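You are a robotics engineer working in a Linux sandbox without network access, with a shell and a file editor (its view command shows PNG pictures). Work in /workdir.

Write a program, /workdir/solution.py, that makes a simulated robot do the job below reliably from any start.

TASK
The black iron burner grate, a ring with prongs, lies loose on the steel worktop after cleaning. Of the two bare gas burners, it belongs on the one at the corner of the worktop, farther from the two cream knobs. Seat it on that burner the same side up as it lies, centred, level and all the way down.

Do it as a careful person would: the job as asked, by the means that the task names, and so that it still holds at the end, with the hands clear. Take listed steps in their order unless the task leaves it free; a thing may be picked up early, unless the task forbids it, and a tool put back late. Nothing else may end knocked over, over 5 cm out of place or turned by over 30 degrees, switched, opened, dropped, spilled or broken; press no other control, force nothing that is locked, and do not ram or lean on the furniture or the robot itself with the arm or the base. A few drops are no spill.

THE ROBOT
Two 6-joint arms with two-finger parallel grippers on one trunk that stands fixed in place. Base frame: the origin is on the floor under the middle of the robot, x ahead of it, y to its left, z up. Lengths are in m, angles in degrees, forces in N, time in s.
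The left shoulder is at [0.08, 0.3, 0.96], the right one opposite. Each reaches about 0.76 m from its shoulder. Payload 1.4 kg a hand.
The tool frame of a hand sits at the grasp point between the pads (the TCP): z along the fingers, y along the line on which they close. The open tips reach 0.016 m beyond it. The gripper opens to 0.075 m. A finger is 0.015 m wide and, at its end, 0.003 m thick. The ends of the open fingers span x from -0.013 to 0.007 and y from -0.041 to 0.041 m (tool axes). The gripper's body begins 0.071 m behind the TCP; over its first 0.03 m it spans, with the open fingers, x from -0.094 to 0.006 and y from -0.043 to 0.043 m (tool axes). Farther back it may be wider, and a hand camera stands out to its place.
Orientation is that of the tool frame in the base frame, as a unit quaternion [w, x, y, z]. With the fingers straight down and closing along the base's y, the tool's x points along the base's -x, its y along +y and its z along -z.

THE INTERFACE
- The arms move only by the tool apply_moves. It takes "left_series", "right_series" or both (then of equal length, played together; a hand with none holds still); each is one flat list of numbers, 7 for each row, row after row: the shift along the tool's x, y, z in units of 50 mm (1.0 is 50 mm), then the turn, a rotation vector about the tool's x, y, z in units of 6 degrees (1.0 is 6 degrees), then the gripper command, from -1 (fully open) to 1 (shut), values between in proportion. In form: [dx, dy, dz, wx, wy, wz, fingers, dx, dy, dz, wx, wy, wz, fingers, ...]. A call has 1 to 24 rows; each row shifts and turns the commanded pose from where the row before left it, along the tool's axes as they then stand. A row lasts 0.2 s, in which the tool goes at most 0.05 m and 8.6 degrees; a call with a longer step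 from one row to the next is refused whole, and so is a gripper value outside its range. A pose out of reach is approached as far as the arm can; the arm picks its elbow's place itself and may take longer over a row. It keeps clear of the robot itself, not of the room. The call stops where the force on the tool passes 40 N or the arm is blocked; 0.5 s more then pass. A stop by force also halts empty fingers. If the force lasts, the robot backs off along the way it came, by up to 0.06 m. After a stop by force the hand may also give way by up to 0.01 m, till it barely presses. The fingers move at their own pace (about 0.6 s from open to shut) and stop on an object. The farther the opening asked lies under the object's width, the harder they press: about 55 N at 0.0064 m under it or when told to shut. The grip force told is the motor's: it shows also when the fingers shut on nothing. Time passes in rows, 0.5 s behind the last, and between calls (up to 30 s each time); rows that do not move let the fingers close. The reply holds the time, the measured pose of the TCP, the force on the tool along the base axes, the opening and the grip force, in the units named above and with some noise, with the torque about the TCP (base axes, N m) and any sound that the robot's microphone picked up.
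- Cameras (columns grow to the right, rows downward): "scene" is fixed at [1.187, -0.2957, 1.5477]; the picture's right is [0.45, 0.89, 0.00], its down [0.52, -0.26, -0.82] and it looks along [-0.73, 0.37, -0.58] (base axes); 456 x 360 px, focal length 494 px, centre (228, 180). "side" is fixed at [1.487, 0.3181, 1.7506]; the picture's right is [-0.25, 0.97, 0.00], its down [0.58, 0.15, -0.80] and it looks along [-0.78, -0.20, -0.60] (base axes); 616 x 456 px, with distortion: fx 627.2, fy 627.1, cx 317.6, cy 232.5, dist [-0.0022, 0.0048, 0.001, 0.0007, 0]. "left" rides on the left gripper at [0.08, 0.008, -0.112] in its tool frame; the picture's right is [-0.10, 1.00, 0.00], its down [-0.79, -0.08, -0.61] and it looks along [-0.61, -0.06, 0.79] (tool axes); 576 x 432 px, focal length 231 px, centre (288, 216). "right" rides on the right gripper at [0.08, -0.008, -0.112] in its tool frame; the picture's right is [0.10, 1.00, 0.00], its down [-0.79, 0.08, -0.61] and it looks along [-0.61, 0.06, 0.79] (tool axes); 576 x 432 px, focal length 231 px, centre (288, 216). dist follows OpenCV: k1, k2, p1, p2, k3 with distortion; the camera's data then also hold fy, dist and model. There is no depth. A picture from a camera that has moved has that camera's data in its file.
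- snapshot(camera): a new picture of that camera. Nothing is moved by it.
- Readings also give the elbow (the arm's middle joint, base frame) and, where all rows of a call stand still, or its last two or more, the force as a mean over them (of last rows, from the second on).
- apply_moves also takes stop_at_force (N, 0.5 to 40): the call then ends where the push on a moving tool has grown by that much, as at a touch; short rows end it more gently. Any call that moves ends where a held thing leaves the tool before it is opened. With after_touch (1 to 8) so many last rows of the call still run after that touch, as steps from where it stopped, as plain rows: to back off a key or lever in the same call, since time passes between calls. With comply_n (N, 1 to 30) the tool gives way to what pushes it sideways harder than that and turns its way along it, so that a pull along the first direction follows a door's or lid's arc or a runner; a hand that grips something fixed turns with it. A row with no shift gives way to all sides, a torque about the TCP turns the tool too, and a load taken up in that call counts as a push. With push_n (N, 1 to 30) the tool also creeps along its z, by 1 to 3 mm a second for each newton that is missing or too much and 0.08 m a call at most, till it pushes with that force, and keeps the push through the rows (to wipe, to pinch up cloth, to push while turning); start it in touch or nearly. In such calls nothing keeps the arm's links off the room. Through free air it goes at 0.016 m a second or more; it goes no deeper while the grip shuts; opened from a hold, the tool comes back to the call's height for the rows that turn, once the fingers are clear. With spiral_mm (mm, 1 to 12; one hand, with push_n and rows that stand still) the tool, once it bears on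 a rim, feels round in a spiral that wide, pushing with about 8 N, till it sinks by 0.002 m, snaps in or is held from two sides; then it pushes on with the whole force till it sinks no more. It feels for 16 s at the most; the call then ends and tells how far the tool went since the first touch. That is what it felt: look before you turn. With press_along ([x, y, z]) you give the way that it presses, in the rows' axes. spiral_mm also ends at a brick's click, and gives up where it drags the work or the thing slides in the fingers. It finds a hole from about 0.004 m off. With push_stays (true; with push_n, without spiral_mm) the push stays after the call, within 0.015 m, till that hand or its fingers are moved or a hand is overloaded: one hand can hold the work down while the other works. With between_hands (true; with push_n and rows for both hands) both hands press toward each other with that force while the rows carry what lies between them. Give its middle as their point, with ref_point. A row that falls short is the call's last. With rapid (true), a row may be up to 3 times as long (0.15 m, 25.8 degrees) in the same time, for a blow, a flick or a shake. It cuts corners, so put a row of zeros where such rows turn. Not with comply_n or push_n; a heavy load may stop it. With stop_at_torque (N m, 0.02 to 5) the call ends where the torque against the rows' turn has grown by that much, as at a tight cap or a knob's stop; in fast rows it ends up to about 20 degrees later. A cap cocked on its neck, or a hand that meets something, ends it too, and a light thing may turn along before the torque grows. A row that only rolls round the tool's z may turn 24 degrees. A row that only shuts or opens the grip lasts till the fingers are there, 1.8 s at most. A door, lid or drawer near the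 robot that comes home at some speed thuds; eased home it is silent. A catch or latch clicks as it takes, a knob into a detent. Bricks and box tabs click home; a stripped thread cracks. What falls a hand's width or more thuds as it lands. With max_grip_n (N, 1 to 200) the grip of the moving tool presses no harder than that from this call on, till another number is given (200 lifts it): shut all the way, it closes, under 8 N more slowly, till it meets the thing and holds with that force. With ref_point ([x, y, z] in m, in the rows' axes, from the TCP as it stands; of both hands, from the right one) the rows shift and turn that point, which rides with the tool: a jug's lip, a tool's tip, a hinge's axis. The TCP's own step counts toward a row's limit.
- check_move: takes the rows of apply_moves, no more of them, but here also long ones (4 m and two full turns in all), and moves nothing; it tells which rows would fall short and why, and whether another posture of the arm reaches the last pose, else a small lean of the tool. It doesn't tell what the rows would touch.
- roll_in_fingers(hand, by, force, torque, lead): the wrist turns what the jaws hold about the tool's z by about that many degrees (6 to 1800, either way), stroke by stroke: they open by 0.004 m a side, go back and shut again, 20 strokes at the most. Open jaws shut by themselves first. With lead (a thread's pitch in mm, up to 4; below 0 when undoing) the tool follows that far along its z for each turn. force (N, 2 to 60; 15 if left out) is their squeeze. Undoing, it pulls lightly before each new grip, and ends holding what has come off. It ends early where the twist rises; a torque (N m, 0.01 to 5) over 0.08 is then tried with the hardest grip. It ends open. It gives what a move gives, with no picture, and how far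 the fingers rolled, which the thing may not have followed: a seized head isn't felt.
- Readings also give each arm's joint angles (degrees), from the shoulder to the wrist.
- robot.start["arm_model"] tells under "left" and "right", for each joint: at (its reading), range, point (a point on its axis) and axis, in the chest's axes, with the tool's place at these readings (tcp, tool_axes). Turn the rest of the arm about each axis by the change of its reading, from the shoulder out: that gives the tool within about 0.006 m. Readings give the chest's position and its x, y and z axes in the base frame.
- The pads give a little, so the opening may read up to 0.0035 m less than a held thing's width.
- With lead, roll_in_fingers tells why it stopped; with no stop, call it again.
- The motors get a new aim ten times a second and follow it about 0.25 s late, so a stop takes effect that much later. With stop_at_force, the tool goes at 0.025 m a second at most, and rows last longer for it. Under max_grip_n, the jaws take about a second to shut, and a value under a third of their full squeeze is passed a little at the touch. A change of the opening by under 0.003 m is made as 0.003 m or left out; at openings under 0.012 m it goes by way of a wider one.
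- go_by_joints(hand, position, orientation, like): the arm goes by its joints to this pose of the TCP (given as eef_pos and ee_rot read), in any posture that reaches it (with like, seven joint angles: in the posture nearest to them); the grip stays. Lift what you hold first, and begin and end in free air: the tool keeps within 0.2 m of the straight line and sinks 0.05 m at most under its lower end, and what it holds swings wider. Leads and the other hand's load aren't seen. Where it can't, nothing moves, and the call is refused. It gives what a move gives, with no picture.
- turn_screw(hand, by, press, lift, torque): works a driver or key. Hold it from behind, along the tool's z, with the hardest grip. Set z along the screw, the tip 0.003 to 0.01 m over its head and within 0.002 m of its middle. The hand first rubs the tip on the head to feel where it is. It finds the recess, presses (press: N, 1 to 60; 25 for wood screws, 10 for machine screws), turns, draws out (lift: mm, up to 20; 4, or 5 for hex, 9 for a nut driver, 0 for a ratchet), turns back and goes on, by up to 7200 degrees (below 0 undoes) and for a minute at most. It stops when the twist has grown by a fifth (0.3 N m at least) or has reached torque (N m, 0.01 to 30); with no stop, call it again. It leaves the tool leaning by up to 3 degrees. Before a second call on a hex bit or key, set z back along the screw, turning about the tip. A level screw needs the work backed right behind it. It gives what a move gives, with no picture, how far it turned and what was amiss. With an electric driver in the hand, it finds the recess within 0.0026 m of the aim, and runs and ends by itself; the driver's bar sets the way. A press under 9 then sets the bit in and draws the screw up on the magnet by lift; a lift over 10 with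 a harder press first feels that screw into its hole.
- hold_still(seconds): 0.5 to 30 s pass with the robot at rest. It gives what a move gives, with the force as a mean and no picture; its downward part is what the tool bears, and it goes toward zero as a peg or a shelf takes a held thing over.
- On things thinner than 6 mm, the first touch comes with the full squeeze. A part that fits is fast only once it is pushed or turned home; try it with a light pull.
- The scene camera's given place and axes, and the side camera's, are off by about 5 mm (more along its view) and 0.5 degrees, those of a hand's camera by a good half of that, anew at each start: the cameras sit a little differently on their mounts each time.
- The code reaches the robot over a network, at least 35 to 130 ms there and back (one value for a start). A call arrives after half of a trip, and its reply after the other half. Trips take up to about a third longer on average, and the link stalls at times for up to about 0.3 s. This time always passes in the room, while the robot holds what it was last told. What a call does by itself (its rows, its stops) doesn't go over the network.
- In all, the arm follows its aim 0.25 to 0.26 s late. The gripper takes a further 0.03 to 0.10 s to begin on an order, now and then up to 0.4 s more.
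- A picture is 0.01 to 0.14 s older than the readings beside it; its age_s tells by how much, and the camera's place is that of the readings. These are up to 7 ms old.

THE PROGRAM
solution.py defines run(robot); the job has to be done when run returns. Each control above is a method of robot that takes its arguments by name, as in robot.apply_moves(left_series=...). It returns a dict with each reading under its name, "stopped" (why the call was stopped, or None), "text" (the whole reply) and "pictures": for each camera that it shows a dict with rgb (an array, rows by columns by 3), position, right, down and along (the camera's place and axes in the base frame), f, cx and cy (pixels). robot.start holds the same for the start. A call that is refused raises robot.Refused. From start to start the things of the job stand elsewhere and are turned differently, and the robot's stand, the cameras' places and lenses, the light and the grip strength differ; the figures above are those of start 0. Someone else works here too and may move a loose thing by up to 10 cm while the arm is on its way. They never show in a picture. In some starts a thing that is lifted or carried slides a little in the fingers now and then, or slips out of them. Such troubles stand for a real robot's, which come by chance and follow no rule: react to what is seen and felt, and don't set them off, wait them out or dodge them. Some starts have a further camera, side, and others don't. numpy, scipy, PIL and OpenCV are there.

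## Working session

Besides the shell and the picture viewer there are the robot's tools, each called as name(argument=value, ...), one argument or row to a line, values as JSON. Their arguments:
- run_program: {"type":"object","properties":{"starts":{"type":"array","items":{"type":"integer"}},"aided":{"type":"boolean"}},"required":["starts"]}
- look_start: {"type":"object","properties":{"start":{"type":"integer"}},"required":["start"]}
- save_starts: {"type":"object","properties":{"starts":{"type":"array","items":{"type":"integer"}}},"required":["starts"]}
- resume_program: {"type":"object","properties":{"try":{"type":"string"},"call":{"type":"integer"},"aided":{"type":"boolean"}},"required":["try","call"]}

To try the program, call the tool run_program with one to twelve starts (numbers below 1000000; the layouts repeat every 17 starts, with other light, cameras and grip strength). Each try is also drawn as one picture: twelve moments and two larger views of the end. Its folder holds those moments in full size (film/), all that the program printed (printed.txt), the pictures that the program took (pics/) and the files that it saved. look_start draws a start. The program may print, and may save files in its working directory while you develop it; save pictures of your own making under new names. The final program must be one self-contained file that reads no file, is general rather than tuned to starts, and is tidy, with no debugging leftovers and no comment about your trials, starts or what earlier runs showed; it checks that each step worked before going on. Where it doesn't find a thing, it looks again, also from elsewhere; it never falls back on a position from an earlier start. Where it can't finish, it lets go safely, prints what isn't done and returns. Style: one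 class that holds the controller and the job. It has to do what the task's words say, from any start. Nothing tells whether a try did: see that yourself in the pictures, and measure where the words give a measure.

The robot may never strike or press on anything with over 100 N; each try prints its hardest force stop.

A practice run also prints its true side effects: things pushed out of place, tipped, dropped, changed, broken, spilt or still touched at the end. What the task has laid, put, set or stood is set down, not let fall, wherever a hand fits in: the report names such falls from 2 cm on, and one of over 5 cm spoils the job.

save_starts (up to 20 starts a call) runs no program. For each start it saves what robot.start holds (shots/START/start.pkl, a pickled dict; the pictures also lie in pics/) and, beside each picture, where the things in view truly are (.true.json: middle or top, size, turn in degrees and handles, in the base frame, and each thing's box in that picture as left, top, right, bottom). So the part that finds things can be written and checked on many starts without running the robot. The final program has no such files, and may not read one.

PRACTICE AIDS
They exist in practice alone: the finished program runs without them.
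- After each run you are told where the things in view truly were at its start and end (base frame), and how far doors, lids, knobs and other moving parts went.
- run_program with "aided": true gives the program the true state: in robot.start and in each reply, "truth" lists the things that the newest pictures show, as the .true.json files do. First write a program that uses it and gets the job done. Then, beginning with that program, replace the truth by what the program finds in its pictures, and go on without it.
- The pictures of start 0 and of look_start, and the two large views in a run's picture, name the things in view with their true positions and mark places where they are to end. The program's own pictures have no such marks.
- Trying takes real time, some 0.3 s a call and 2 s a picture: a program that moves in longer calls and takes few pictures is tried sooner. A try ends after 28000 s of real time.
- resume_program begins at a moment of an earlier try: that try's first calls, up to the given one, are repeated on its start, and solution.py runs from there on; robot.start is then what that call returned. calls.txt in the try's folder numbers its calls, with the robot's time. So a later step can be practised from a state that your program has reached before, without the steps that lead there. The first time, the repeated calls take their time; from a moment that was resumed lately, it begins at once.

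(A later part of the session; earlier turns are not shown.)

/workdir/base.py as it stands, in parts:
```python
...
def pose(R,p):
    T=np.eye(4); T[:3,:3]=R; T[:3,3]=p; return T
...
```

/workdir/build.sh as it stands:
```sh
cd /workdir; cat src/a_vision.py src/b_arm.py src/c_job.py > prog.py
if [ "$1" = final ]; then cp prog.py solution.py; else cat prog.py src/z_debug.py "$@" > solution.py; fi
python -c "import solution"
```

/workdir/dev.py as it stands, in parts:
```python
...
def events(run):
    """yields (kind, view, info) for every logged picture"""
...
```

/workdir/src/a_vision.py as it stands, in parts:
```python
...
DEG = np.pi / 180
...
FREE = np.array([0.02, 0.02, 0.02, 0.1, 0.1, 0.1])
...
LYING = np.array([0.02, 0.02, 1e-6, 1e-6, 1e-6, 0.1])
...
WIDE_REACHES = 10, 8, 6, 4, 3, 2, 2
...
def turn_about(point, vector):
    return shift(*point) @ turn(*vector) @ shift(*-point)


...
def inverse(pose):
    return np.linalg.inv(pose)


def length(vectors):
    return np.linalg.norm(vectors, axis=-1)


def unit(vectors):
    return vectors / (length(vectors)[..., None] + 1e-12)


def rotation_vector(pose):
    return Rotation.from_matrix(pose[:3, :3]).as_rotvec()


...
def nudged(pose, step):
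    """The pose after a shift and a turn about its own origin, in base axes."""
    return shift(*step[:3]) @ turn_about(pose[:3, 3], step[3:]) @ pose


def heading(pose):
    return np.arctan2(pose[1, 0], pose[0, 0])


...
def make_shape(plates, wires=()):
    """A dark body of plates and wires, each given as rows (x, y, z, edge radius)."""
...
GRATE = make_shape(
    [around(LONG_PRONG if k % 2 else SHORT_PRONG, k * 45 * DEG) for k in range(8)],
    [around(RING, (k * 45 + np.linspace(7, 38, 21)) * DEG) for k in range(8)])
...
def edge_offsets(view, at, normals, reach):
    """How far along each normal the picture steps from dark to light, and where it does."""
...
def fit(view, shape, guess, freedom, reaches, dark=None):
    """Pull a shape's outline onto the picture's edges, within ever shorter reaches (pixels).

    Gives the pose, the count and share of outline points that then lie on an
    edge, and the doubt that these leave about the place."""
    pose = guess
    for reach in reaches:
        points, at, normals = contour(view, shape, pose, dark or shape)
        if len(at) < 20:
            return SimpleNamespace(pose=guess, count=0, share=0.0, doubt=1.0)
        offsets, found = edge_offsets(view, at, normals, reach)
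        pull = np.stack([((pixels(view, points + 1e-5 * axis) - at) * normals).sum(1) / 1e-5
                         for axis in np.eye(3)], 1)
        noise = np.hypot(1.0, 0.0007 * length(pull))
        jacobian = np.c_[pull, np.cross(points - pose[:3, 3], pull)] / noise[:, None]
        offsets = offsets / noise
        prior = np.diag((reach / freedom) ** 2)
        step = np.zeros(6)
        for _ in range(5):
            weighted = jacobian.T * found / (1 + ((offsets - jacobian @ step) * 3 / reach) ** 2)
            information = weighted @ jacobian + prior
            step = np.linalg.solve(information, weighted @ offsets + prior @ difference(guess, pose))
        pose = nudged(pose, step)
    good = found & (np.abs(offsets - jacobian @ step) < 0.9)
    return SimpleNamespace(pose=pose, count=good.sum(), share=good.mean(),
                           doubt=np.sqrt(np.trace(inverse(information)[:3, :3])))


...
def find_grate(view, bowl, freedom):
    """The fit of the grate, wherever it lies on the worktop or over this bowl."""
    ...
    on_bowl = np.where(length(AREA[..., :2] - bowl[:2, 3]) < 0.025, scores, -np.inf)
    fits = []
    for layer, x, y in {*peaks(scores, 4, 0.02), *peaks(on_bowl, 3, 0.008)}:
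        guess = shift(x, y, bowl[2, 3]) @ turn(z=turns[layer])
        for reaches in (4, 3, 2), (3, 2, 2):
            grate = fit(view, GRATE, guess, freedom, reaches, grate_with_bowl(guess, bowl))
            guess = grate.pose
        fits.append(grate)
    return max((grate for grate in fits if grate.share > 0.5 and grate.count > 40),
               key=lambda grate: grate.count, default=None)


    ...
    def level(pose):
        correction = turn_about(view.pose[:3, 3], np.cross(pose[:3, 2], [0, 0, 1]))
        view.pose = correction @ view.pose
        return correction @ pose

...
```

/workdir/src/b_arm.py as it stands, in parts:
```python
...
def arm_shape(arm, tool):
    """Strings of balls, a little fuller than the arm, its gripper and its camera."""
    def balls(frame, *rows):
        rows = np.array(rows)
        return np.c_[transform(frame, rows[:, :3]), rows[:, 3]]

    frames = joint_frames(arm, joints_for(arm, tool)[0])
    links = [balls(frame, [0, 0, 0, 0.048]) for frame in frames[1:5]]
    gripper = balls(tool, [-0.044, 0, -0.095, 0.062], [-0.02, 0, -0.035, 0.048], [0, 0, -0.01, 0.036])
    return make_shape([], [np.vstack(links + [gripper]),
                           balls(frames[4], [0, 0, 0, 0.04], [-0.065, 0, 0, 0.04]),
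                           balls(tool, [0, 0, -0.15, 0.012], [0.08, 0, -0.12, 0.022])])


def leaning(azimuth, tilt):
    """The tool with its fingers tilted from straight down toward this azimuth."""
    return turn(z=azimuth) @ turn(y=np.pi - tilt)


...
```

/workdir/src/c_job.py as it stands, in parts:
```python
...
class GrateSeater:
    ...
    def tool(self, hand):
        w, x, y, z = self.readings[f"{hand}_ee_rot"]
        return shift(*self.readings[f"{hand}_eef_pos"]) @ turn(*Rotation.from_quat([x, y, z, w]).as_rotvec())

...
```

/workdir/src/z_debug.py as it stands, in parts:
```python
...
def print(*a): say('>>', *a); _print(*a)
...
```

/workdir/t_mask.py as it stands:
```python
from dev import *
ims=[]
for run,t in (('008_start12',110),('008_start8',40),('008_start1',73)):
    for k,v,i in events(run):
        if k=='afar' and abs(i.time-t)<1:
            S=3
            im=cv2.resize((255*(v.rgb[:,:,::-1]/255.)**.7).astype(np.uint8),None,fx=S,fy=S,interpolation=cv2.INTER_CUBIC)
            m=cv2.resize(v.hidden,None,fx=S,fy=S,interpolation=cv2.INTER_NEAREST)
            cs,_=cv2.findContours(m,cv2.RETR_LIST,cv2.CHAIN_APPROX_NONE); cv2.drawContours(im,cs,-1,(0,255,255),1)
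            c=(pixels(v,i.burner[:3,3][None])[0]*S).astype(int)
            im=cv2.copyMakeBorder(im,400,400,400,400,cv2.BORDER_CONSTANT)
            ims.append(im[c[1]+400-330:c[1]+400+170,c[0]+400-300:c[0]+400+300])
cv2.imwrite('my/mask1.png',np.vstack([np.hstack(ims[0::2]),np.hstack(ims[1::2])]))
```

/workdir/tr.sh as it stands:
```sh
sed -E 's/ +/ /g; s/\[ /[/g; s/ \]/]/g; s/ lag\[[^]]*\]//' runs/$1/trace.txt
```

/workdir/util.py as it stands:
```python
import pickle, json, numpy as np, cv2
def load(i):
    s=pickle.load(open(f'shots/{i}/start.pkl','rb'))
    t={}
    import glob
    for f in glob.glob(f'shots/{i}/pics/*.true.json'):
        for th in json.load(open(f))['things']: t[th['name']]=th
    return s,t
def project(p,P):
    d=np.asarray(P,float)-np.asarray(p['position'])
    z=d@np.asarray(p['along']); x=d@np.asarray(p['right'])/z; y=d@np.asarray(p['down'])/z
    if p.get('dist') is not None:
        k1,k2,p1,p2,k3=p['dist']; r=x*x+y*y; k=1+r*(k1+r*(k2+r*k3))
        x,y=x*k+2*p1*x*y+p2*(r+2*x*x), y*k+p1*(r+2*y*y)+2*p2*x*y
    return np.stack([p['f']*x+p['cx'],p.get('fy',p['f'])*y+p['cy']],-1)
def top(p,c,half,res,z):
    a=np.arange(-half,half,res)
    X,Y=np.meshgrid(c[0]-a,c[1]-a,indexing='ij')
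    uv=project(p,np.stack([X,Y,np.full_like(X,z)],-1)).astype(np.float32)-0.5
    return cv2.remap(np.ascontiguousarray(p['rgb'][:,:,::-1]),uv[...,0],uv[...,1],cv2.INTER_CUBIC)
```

View /workdir/my/mask1.png

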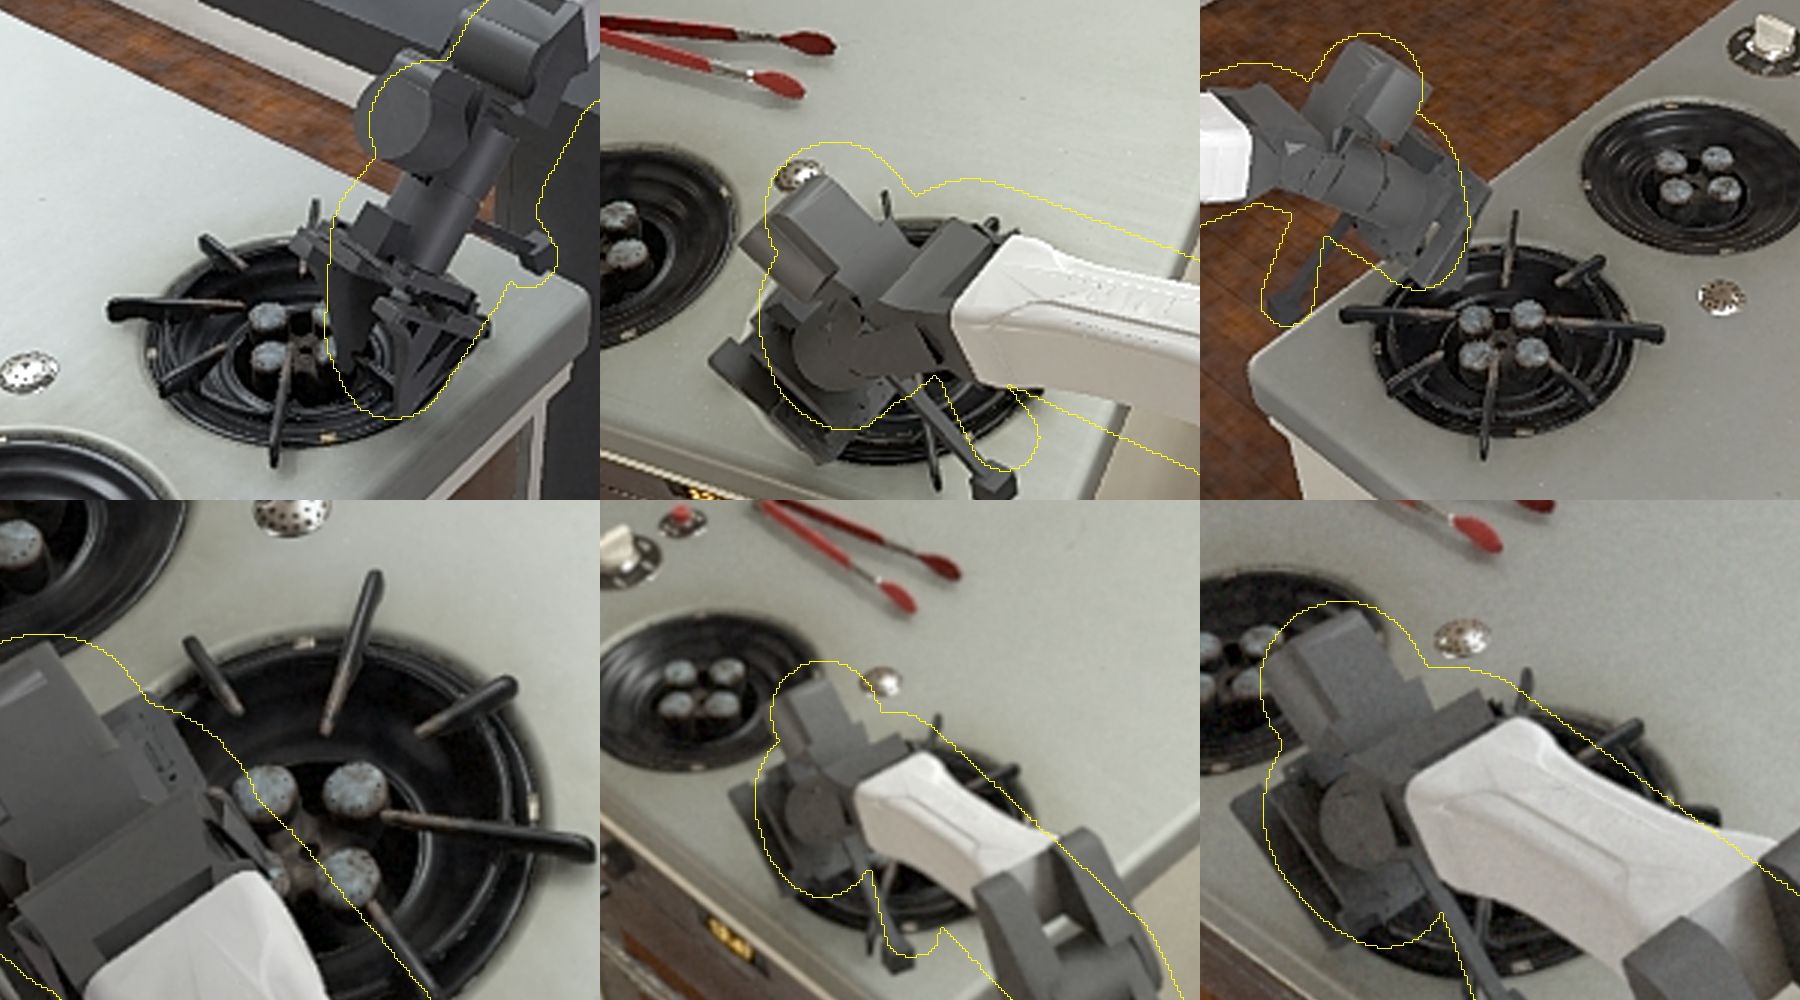

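```bash
cd /workdir && python - <<'E'
s=open('src/b_arm.py').read()
old=s[s.index("    gripper = balls(tool, [-0.044"):s.index("def leaning")]
new='''    gripper = balls(tool, [-0.044, 0, -0.095, 0.055], [-0.02, 0, -0.035, 0.048], [0, 0, -0.01, 0.036])
    rail = balls(tool, *([x, y, -0.085, 0.025] for x, y in ((0, 0.04), (0, -0.04), (-0.09, -0.04), (-0.09, 0.04))))
    return make_shape([rail], [np.vstack(links + [gripper]),
                               balls(frames[4], [0, 0, 0, 0.04], [-0.065, 0, 0, 0.042]),
                               balls(tool, [0, 0, -0.15, 0.018], [0.088, 0, -0.115, 0.028])])


'''
s=s.replace(old,new); open('src/b_arm.py','w').write(s)
E
bash build.sh && python t_mask.py
cat > t_cands.py <<'E'
from dev import *
import glob,os
from multiprocessing import Pool
_fit=A.fit; F=[]
def f2(*a,**k):
    o=_fit(*a,**k); F.append(o); return o
A.fit=f2
def one(run):
    out=[]
    for k,v,i in events(run):
        if k!='afar' or i.true is None: continue
        F.clear(); find_grate(v,i.burner,LYING)
        for f in F[1::2]:
            out.append((run,i.time,i.cam,i.held,length((i.true-i.burner)[:2,3]),length((f.pose-i.true)[:2,3]),f.share,f.count,f.doubt,length((f.pose-i.burner)[:2,3]),((heading(f.pose)-heading(i.true))/DEG+45)%90-45))
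    return out
if __name__=='__main__':
    runs=sorted(os.path.basename(p) for p in glob.glob('runs/008_*'))
    pickle.dump(sum(Pool(2).map(one,runs),[]),open('my/cands.pkl','wb'))
E
python t_cands.py; python - <<'E'
import pickle,numpy as np
R=pickle.load(open('/workdir/my/cands.pkl','rb'))
for held in (0,1):
    print('held',held,'FALSE')
    for r in sorted([r for r in R if r[3]==held and (r[5]>0.006 or abs(r[10])>5) and r[6]>0.55 and r[7]>35],key=lambda r:-r[6])[:14]: print('  ',r[0],round(r[1]),r[2],f"trueoff{r[4]*1000:.0f} err{r[5]*1000:.0f} yaw{r[10]:.0f} sh{r[6]:.2f} n{r[7]} dbt{r[8]*1000:.2f} off{r[9]*1000:.0f}")
    best={}
    for r in R:
        if r[3]==held:
            k=r[:3]; best.setdefault(k,None)
            if r[5]<0.006 and abs(r[10])<5 and (best[k] is None or r[7]>best[k][7]): best[k]=r
    print(' TRUE lowest; missing',[k for k,v in best.items() if v is None])
    for r in sorted([v for v in best.values() if v],key=lambda r:r[6])[:10]: print('  ',r[0],round(r[1]),r[2],f"trueoff{r[4]*1000:.0f} err{r[5]*1000:.1f} sh{r[6]:.2f} n{r[7]} dbt{r[8]*1000:.2f}")
    print('  min n',sorted(v[7] for v in best.values() if v)[:10])
E
```

```text
held 0 FALSE
   008_start6 25 scene trueoff384 err154 yaw19 sh0.63 n72 dbt1.92 off443
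   008_start15 104 side trueoff2 err11 yaw5 sh0.60 n127 dbt0.97 off10
   008_start8 82 side trueoff9 err8 yaw-3 sh0.60 n125 dbt1.00 off11
   008_start6 132 side trueoff4 err14 yaw6 sh0.58 n119 dbt1.26 off11
 TRUE lowest; missing []
   008_start7 129 side trueoff1 err1.5 sh0.81 n121 dbt0.42
   008_start8 82 scene trueoff9 err0.4 sh0.83 n203 dbt0.45
   008_start12 122 scene trueoff5 err1.9 sh0.84 n192 dbt0.50
   008_start6 64 scene trueoff158 err1.0 sh0.85 n606 dbt0.21
   008_start11 51 side trueoff2 err1.1 sh0.86 n133 dbt0.34
   008_start4 5 side trueoff272 err2.3 sh0.87 n732 dbt0.15
   008_start4 42 side trueoff157 err2.3 sh0.87 n603 dbt0.16
   008_start2 44 side trueoff214 err0.9 sh0.87 n678 dbt0.13
   008_start2 5 side trueoff215 err1.3 sh0.87 n681 dbt0.13
   008_start12 122 side trueoff5 err0.4 sh0.88 n137 dbt0.32
  min n [np.int64(114), np.int64(121), np.int64(133), np.int64(137), np.int64(141), np.int64(143), np.int64(145), np.int64(147), np.int64(149), np.int64(173)]
held 1 FALSE
   008_start11 37 scene trueoff2 err7 yaw4 sh0.86 n54 dbt1.26 off8
   008_start12 110 side trueoff5 err220 yaw-36 sh0.86 n108 dbt7.51 off215
   008_start12 110 side trueoff5 err193 yaw-36 sh0.83 n131 dbt0.95 off189
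   008_start12 110 side trueoff5 err213 yaw-36 sh0.78 n115 dbt9.37 off209
   008_start8 118 side trueoff18 err6 yaw0 sh0.76 n55 dbt1.04 off22
   008_start8 118 side trueoff18 err9 yaw-0 sh0.73 n44 dbt1.73 off17
   008_start8 133 scene trueoff3 err22 yaw4 sh0.67 n39 dbt1.71 off24
   008_start8 63 scene trueoff3 err25 yaw4 sh0.65 n46 dbt2.00 off27
   008_start14 120 scene trueoff5 err43 yaw-26 sh0.63 n38 dbt2.42 off44
   008_start8 118 scene trueoff18 err15 yaw4 sh0.62 n41 dbt1.86 off22
   008_start7 107 scene trueoff4 err10 yaw3 sh0.61 n114 dbt1.37 off12
   008_start8 112 scene trueoff2 err22 yaw5 sh0.61 n37 dbt1.51 off24
   008_start8 40 scene trueoff7 err17 yaw6 sh0.60 n38 dbt1.48 off24
   008_start8 47 scene trueoff4 err20 yaw5 sh0.59 n43 dbt1.51 off25
 TRUE lowest; missing [('008_start15', 71.5, 'scene'), ('008_start15', 78.7, 'scene'), ('008_start2', 72.8, 'scene'), ('008_start8', 40.5, 'scene'), ('008_start8', 46.9, 'scene'), ('008_start8', 54.1, 'scene'), ('008_start8', 63.0, 'scene'), ('008_start8', 111.7, 'scene'), ('008_start8', 118.1, 'scene'), ('008_start8', 118.1, 'side'), ('008_start8', 133.0, 'scene')]
   008_start8 127 scene trueoff10 err3.3 sh0.67 n43 dbt2.27
   008_start8 127 side trueoff10 err1.0 sh0.68 n49 dbt1.44
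   008_start15 85 scene trueoff2 err3.1 sh0.68 n32 dbt3.19
   008_start15 91 scene trueoff2 err2.0 sh0.72 n33 dbt3.29
   008_start8 40 side trueoff7 err0.9 sh0.75 n45 dbt1.57
   008_start8 54 side trueoff16 err2.8 sh0.77 n48 dbt1.24
   008_start4 70 side trueoff3 err2.1 sh0.78 n96 dbt0.41
   008_start11 37 side trueoff2 err1.5 sh0.78 n83 dbt0.52
   008_start4 70 scene trueoff3 err1.1 sh0.78 n51 dbt1.03
   008_start4 78 scene trueoff1 err1.0 sh0.78 n51 dbt0.98
  min n [np.int64(32), np.int64(32), np.int64(33), np.int64(43), np.int64(44), np.int64(44), np.int64(45), np.int64(47), np.int64(48), np.int64(49)]
```

View /workdir/my/mask1.png

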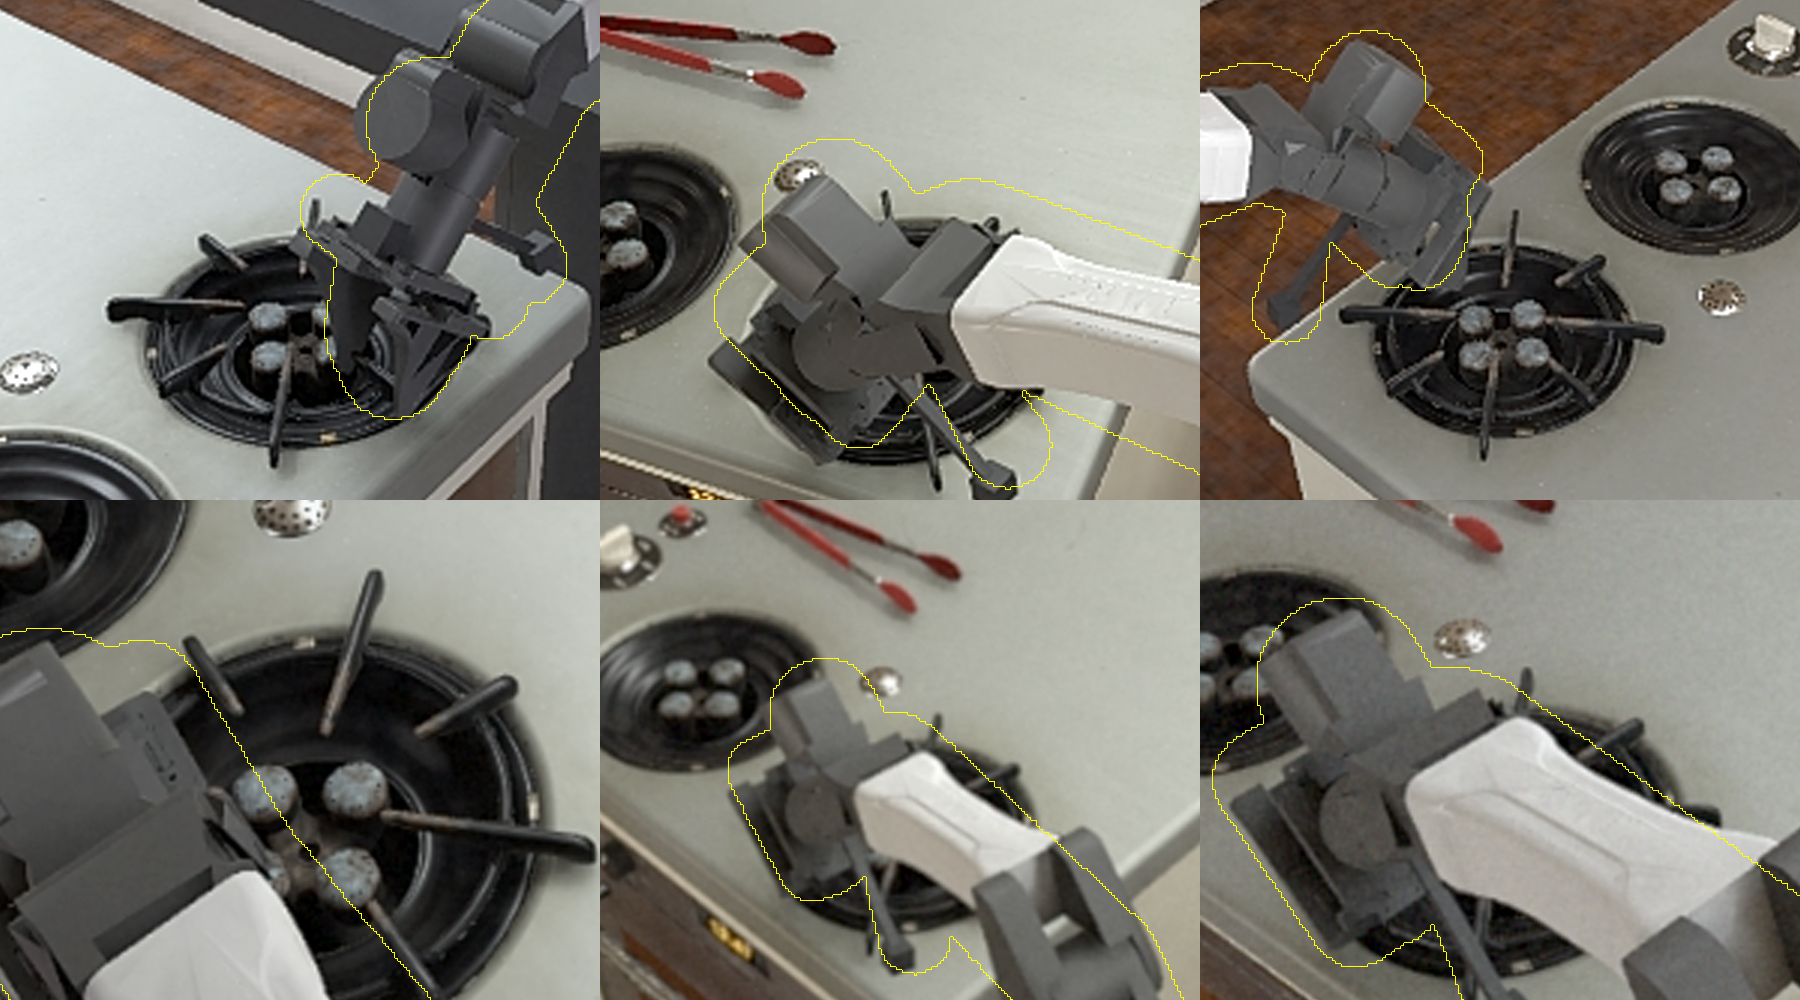

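```bash
cd /workdir && python - <<'E'
s=open('src/a_vision.py').read()
s=s.replace('''    return SimpleNamespace(pose=pose, count=good.sum(), share=good.mean(),
                           doubt=np.sqrt(np.trace(inverse(information)[:3, :3])))''','''    level = inverse(information[np.ix_([0, 1, 5], [0, 1, 5])])
    return SimpleNamespace(pose=pose, count=good.sum(), share=good.mean(), doubt=np.sqrt(np.trace(level[:2, :2])))''')
s=s.replace("edge, and the doubt that these leave about the place.","edge, and the doubt that these leave about its x and y.")
s=s.replace("if grate.share > 0.5 and grate.count > 40),","if grate.share > 0.7 and grate.doubt < 0.0009),")
open('src/a_vision.py','w').write(s)
E
bash build.sh; for r in runs/008_*; do r=${r#runs/}; echo $r; bash tr.sh $r | grep -E "sight|==|>>" | sed -E 's/fing[^s]*//; s/doubt[0-9.]* //' | cut -c1-120; done | head -230
```

```text
008_start1
== right tilt30 az-30 at[0.547 -0.292 0.926] turn21 to[-0.045 -0.15] 
 sight sh[0.88, 0.88, 0.88, 0.88, 0.88, 0.88] n560 d[-4.8 5.9 -1.6][-0.9 1.8 1.4]
 sight sh[0.87] n478 d[1.6 0.8 0.5][0. -0. 0.2]
 sight sh[0.8] n319 d[1.8 -2.4 0.1][0. -0.1 -0.2]
== left tilt44 az-8 at[0.599 0.047 0.927] turn-0 to[-0. 0.] 
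 sight sh[0.85, 0.88, 0.88, 0.88, 0.88, 0.88] n407 d[-0.4 -6.9 10.3][-0.9 -0.7 -0.2]
 sight sh[0.83] n284 d[-0.8 0.7 -0.4][-0.3 -0.2 -0.]
 sight sh[0.74] n170 d[-0.1 3.2 1.][0.3 0.4 0.3]
 sight sh[0.78] n187 d[0.9 0.6 0.1][0. -0.1 0.]
>> Done: the grate was last seen 3 mm from the corner burner's middle.
008_start11
== right tilt48 az27 at[0.647 -0.24 0.935] turn-25 to[0. -0.] 
 sight sh[0.61, 0.9, 0.9, 0.89, 0.89, 0.89] n398 d[-1.4 -7.7 -7.7][-1.4 -0.3 2.7]
 sight sh[0.88] n282 d[-0.5 0.1 -0.4][0.1 -0. -0.1]
 sight sh[0.76] n141 d[-0.6 -1.9 1.5][0.2 0.4 -0.1]
 sight sh[0.8] n169 d[0.7 -2.1 0.1][-0. 0.1 -0.1]
>> Done: the grate was last seen 2 mm from the corner burner's middle.
008_start12
== left tilt44 az-58 at[0.492 -0.131 0.928] turn54 to[0. -0.] 
 sight sh[0.13, 0.88, 0.88, 0.88, 0.88, 0.88] n548 d[-2. -21.7 18.1][-3.2 -1.5 0.8]
 sight sh[0.27] n117 d[-2. -2.8 5.8][-2.8 0.3 -2.6]
>> A step failed: the grate isn't where it was seen.
== right tilt35 az32 at[0.563 -0.038 0.928] turn49 to[-0.045 -0.165] 
 sight sh[0.91, 0.91, 0.91, 0.91, 0.91, 0.91] n555 d[3.7 0.6 12.][0.9 -2.2 -1.2]
 sight sh[0.86] n417 d[-2.6 -0.2 0.1][0.2 -0.4 -0.1]
 sight sh[0.86] n286 d[-2.4 0.7 -1.3][0. 0.3 0.1]
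 sight sh[0.86] n285 d[0.1 0.1 0.7][0.1 0. 0.]
 sight sh[0.84] n273 d[0.6 -2.1 0.1][-0. -0. -0.2]
== left tilt40 az-9 at[0.597 0.091 0.928] turn-0 to[0. 0.] 
 sight sh[0.21, 0.88, 0.88, 0.88, 0.88, 0.88] n489 d[6.3 -17.8 17.9][-2.3 -2.7 1.]
 sight sh[0.86] n350 d[-3.3 1.2 -0.7][-0.2 -0.3 -0.]
 sight sh[0.8] n196 d[-1.7 3. -0.9][0.2 0.5 0.2]
>> Done: the grate was last seen 4 mm from the corner burner's middle.
008_start13
== right tilt48 az-32 at[0.547 -0.239 0.937] turn33 to[0. 0.] 
 sight sh[0.88, 0.87, 0.88, 0.87, 0.87, 0.87] n462 d[-0.3 3.7 -5.7][0.7 -0.3 -0.3]
 sight sh[0.89] n348 d[-0.4 -4. -0.3][0.1 0.1 -0.3]
 sight sh[0.7] n172 d[-1. 1. 0.6][0.1 0.1 -0.1]
>> Done: the grate was last seen 1 mm from the corner burner's middle.
008_start14
== right tilt44 az29 at[0.623 -0.093 0.927] turn52 to[-0.045 -0.165] 
 sight sh[0.88, 0.88, 0.88, 0.88, 0.88, 0.88] n485 d[1.7 4.8 2.8][0.9 0.4 -1.5]
 sight sh[0.79] n344 d[-0. -0.2 -0.5][-0.1 -0.1 -0.1]
 sight sh[0.75] n197 d[-1.4 -0.2 1.3][-0. 0.1 0.3]
 sight sh[0.71] n200 d[0.4 -0.6 0.1][-0.1 0. -0.1]
== left tilt44 az-9 at[0.635 0.077 0.923] turn10 to[-0. 0.] 
 sight sh[0.74, 0.86, 0.86, 0.86, 0.86, 0.86] n452 d[7.2 6.2 5.4][-0.7 1.2 -0.5]
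 sight sh[0.85] n327 d[2.3 4.3 -0.3][-0.3 -0.2 0.1]
 sight sh[0.73] n165 d[-0.7 0.8 2.1][0.4 0.4 0.3]
 sight sh[0.73] n167 d[-0.4 0.3 0.4][0. -0. -0.1]
 sight sh[0.74] n172 d[0.1 -0.1 1.1][-0. -0.1 0.]
>> A step failed: stopped in row 6 (left hand): the held thing left the tool; the commanded pose is now the measured one
== left tilt48 az-8 at[0.639 0.102 0.923] turn0 to[0. 0.] 
 sight sh[0.81, 0.8, 0.81, 0.81, 0.81, 0.8] n388 d[7.7 6.4 5.3][-0.5 1.1 -0.6]
 sight sh[0.83] n255 d[1. 4.9 0.3][-0.3 -0. 0.1]
 sight sh[0.77] n146 d[-0.2 1.2 1.3][0.1 -0.2 0.3]
 sight sh[0.72] n140 d[-0.3 -1.5 0.7][0.2 0.5 0.1]
>> Done: the grate was last seen 2 mm from the corner burner's middle.
008_start15
== right tilt44 az-27 at[0.643 -0.242 0.925] turn27 to[-0.045 -0.18] 
 sight sh[0.88, 0.88, 0.88, 0.88, 0.88, 0.88] n511 d[-2.7 -2.8 -3.2][0.2 2.6 -0.3]
 sight sh[0.9] n406 d[2.8 -3.2 0.4][-0. -0. -0.4]
 sight sh[0.8] n231 d[0.9 0.2 1.8][0.4 0.2 -0.1]
 sight sh[0.8] n247 d[0.7 -0.2 -0.3][-0.1 -0.1 0.1]
== left tilt48 az1 at[0.632 0.067 0.925] turn-0 to[-0. -0.] 
 sight sh[0.83, 0.83, 0.82, 0.83, 0.82, 0.82] n421 d[-3. -3.1 12.4][1.5 -2.4 -2.1]
 sight sh[0.74] n268 d[-1. -2.7 -0.2][0.2 0.5 0.4]
 sight sh[0.72] n179 d[-1.1 3.1 -0.7][0.1 0.2 0.5]
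>> Done: the grate was last seen 2 mm from the corner burner's middle.
008_start2
== left tilt48 az3 at[0.589 -0.013 0.937] turn-0 to[0. 0.] 
 sight sh[0.85, 0.85, 0.85, 0.85, 0.85, 0.85] n486 d[5.3 -8.9 7.7][-0.6 -2.6 0.5]
 sight sh[0.75] n278 d[-3.1 1.2 1.3][-0.2 0. 0.2]
 sight sh[0.76] n210 d[-0.5 1.7 -2.9][0.1 0.3 0.3]
 sight sh[0.72] n170 d[-1.6 -1. 1.3][0. -0.1 -0.1]
 sight sh[0.75] n193 d[0.1 -1.2 -0.4][-0. -0. -0.1]
>> A step failed: stopped in row 7 (left hand): the held thing left the tool; the commanded pose is now the measured one
== left tilt48 az3 at[0.587 -0.011 0.937] turn-0 to[-0. -0.] 
 sight sh[0.84, 0.85, 0.85, 0.85, 0.85, 0.85] n495 d[5.1 -8.8 7.8][-0.6 -2.7 0.5]
 sight sh[0.78] n290 d[-2.6 1.4 0.7][-0.1 0.2 0.2]
 sight sh[0.75] n212 d[-0.6 1.4 -3.2][0.2 0.3 0.3]
 sight sh[0.74] n195 d[-0.3 0.2 0.4][0. -0.1 -0.]
>> Done: the grate was last seen 2 mm from the corner burner's middle.
008_start4
== right tilt35 az5 at[0.559 -0.258 0.941] turn-5 to[-0.045 -0.15] 
 sight sh[0.88, 0.88, 0.88, 0.88, 0.88, 0.88] n566 d[6. 9.8 -8.1][-0.7 -1.2 2.]
 sight sh[0.83] n405 d[-2. -0.2 -0.1][-0.1 -0.1 0.]
 sight sh[0.74] n235 d[-1.2 -0.4 -0.3][-0.1 -0.1 0.]
== left tilt44 az1 at[0.58 0.038 0.941] turn0 to[-0. 0.] 
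 sight sh[0.87, 0.87, 0.87, 0.87, 0.86, 0.87] n398 d[4.2 6.4 -3.5][0. -1. 0.3]
 sight sh[0.79] n269 d[1.2 1.7 0.2][-0.4 -0.3 0.3]
 sight sh[0.74] n186 d[-1.9 0.1 -1.2][0.4 0.6 0.1]
 sight sh[0.74] n182 d[-0.5 -0.7 0.1][-0.1 0. -0.1]
>> Done: the grate was last seen 0 mm from the corner burner's middle.
008_start6
== right tilt35 az-23 at[0.596 -0.261 0.933] turn14 to[-0.045 -0.15] 
 sight sh[0.9, 0.9, 0.9, 0.9, 0.9, 0.9] n587 d[1.2 -4. -2.6][1.4 0.1 -3.8]
 sight sh[0.1] n51 d[-3.4 4.2 1.9][-1.1 0. 3.1]
>> A step failed: the grate isn't where it was seen.
== right tilt35 az-24 at[0.595 -0.358 0.933] turn15 to[-0.045 -0.15] 
 sight sh[0.9, 0.9, 0.9, 0.9, 0.9, 0.9] n589 d[1.5 -3.3 -3.5][1.6 0.2 -3.9]
 sight sh[0.82] n438 d[0. -4.1 0.2][-0.1 -0.1 -0.3]
 sight sh[0.72] n244 d[0.2 1.4 1.6][0.1 0.1 0.1]
 sight sh[0.78] n275 d[-0. 1.8 -0.3][-0. 0. 0.2]
== left tilt44 az-9 at[0.602 0.052 0.934] turn-0 to[-0. -0.] 
 sight sh[0.76, 0.85, 0.85, 0.85, 0.85, 0.85] n363 d[-1.1 -7.9 -1.4][-1.1 0.3 0.6]
 sight sh[0.85] n284 d[0.6 0.4 -0.5][-0.2 0. 0.1]
 sight sh[0.77] n177 d[0.9 3.5 1.4][0.3 0.3 0.4]
 sight sh[0.78] n190 d[0.7 -0.2 0.1][-0.1 -0.1 -0.1]
>> Done: the grate was last seen 3 mm from the corner burner's middle.
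008_start7
== right tilt40 az21 at[0.617 -0.213 0.937] turn-21 to[-0.045 -0.15] 
 sight sh[0.26, 0.88, 0.88, 0.88, 0.88, 0.88] n492 d[-11.9 6.2 -16.9][0.9 4.7 0.1]
 sight sh[0.83] n360 d[6.1 -2.6 1.4][-0.2 0.1 -0.1]
 sight sh[0.53] n140 d[-3.2 -2.3 3.3][-0.5 -0.3 -0.7]
 sight sh[0.56] n166 d[4.6 0.1 -1.8][-0.2 -0.5 -2.1]
 sight sh[0.65] n184 d[3. 2.6 -1.][0.7 0.3 2.2]
>> A step failed: the s didn't get round the prong.
== right tilt40 az21 at[0.617 -0.213 0.937] turn-21 to[-0.045 -0.15] 
 sight sh[0.28, 0.88, 0.88, 0.88, 0.88, 0.88] n489 d[-11.8 6.4 -16.9][0.8 4.6 0.]
 sight sh[0.83] n359 d[6.1 -2.8 1.4][-0.3 0.1 -0.1]
 sight sh[0.56] n151 d[0.9 -2.5 2.3][-0.7 -0.4 -2.8]
 sight sh[0.58] n168 d[2.1 2.3 -1.6][0.6 -0.2 2.1]
 sight sh[0.68] n190 d[1.7 -1.6 0.2][-0. 0.4 0.2]
>> A step failed: stopped in row 7 (right hand): the held thing left the tool; the commanded pose is now the measured on
== left tilt48 az-73 at[0.5 -0.113 0.937] turn68 to[0. 0.] 
 sight sh[0.86, 0.86, 0.86, 0.86, 0.86, 0.86] n458 d[1.7 -4.4 4.1][0.5 -3.5 -0.8]
 sight sh[0.81] n344 d[-4.9 -1.1 1.8][0.1 -0.1 -0.2]
 sight sh[0.77] n195 d[-2.2 0.5 0.3][-0. 0.1 -0.1]
 sight sh[0.79] n218 d[0.6 0.4 1.][-0. -0.1 0.1]
>> Done: the grate was last seen 1 mm from the corner burner's middle.
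008_start8
== left tilt44 az-11 at[0.572 -0.031 0.929] turn-0 to[0. -0.] 
 sight sh[0.16, 0.87, 0.87, 0.87, 0.87, 0.87] n571 d[11.2 -13.7 13.1][-0.6 -2.5 2.]
 sight sh[0.8] n344 d[-4.4 -1. 0.5][-0.2 -0.1 0.1]
 sight sh[0.75] n224 d[-1.2 1.8 -0.5][0.1 0.4 0.3]
 sight sh[0.74] n233 d[0.7 -0.4 0.5][-0. -0.1 0.]
== left tilt44 az-9 at[0.649 0.208 0.92] turn-0 to[-0. -0.] 
 sight sh[0.32, 0.86, 0.86, 0.86, 0.84, 0.86] n192 d[9.2 -14.2 14.4][0.5 -2.2 0.6]
 sight sh[0.86] n159 d[-5.2 -2.9 0.5][0.1 0.2 1.1]
 sight sh[0.76] n120 d[-1.9 -1.7 0.6][0.1 0.1 0.]
 sight sh[0.79] n123 d[-0.3 0.7 0.5][0. 0.1 0.]
 sight sh[0.82] n126 d[1.3 1.7 -0.2][-0.1 -0. 0.1]
>> Done: the grate was last seen 3 mm from the corner burner's middle.
008_start9
== left tilt48 az-72 at[0.509 -0.12 0.938] turn-0 to[0. -0.] 
 sight sh[0.86, 0.85, 0.85, 0.85, 0.85, 0.85] n459 d[1. -10.3 1.8][0.1 -1.5 1.8]
 sight sh[0.81] n358 d[-3.9 -0.6 1.7][-0.1 -0.1 -0.]
 sight sh[0.8] n212 d[-3.4 -1.1 -0.][-0.6 0.2 -0.]
>> Done: the grate was last seen 2 mm from the corner burner's middle.
```

```bash
cd /workdir && cat > t_close.py <<'E'
from dev import *
import glob,os,time
from multiprocessing import Pool
STEADY=np.array([.02,.02,.02,.004,.004,.004])
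def one(run):
    out=[]; rng=np.random.default_rng(1); prev=None; leg=None
    for k,v,i in events(run):
        if k!='sight': continue
        if i.leg is not leg: leg=i.leg; n=0; true=i.guess
        else:
            n+=1
            if not i.ok: continue
            tw=rotation_vector(prev.pose@inverse(true))
            pred=turn_about(i.tool[:3,3],tw)@turn_about(prev.tool[:3,3],-tw)@prev.pose
            gp=lambda P:(P@leg.hold)[:3,3]
            ref=max((fit(v,GRATE,P,STEADY,WIDE_REACHES,i.dark) for P in (i.pose,pred)),key=lambda f:f.count)
            row=dict(run=run,n=n,raw=length(gp(prev.pose)-gp(ref.pose)),pred=length(gp(pred)-gp(ref.pose)),share=ref.share,logged=length(gp(i.pose)-gp(ref.pose)),res=[])
            if n==2:
                for t in range(3):
                    g=nudged(ref.pose,np.r_[unit(rng.normal(size=3))*0.006,rng.normal(size=3)*0.3*DEG]); r=[]
                    for fr,re in ((FREE,WIDE_REACHES),(STEADY,WIDE_REACHES),(STEADY,(24,18,14)+WIDE_REACHES),(STEADY,(40,30,20,14)+WIDE_REACHES)):
                        f=fit(v,GRATE,g,fr,re,i.dark); r.append((length(gp(f.pose)-gp(ref.pose)),f.share))
                    row['res'].append(r)
            out.append(row)
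        prev=i
    return out
if __name__=='__main__':
    runs=sorted(os.path.basename(p) for p in glob.glob('runs/008_*'))
    R=sum(Pool(2).map(one,runs),[])
    for n in 1,2,3:
        a=np.array([[r['raw'],r['pred'],r['logged']] for r in R if r['n']==n])*1000; print(n,len(a),'rms',np.sqrt((a**2).mean(0)).round(2),'max',a.max(0).round(1),'minshare',min(r['share'] for r in R if r['n']==n))
    a=np.array(sum((r['res'] for r in R),[])); print(a.shape); print('fail>1mm',(a[...,0]>0.001).sum(0),'max',(a[...,0].max(0)*1000).round(1),'share',a[...,1].mean(0).round(2),a[...,1].min(0).round(2))
E
time python t_close.py
```

```text
1 23 rms [4.09 2.39 0.43] max [7.4 5.1 1.2] minshare 0.7581521739130435
2 23 rms [2.8  1.98 2.39] max [4.3 4.  8.2] minshare 0.6811594202898551
3 17 rms [2.4  2.4  0.55] max [8.4 8.5 1.8] minshare 0.543918918918919
(69, 4, 2)
fail>1mm [30 24 17 17] max [10.4 10.8  4.2  4. ] share [0.7  0.71 0.73 0.73] [0.48 0.45 0.57 0.57]
real	0m8.174s
user	0m15.256s
sys	0m0.144s
```

```bash
cd /workdir && cp src/a_vision.py my/a_vision_008.py && python - <<'E'
s=open('src/a_vision.py').read()
s=s.replace('''        offsets, found = edge_offsets(view, at, normals, reach)
        pull =''','''        pull =''')
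s=s.replace('''        offsets = offsets / noise
''','''        offsets, found = edge_offsets(view, at, normals * noise[:, None], reach)
''')
open('src/a_vision.py','w').write(s)
E
bash build.sh; sed -i 's/(STEADY,(24,18,14)+WIDE_REACHES),(STEADY,(40,30,20,14)+WIDE_REACHES)/(FREE,(14,12)+WIDE_REACHES),(STEADY,(14,12)+WIDE_REACHES)/' t_close.py; python t_close.py
```

```text
1 23 rms [3.89 2.15 0.78] max [6.8 4.  3.2] minshare 0.7922077922077922
2 23 rms [2.85 2.06 2.27] max [4.4 4.1 7.9] minshare 0.7370689655172413
3 17 rms [2.67 2.69 1.42] max [7.1 7.2 5.5] minshare 0.7337883959044369
(69, 4, 2)
fail>1mm [ 5 14  3 14] max [1.2 3.5 1.  3.5] share [0.81 0.79 0.81 0.79] [0.72 0.65 0.72 0.68]
```

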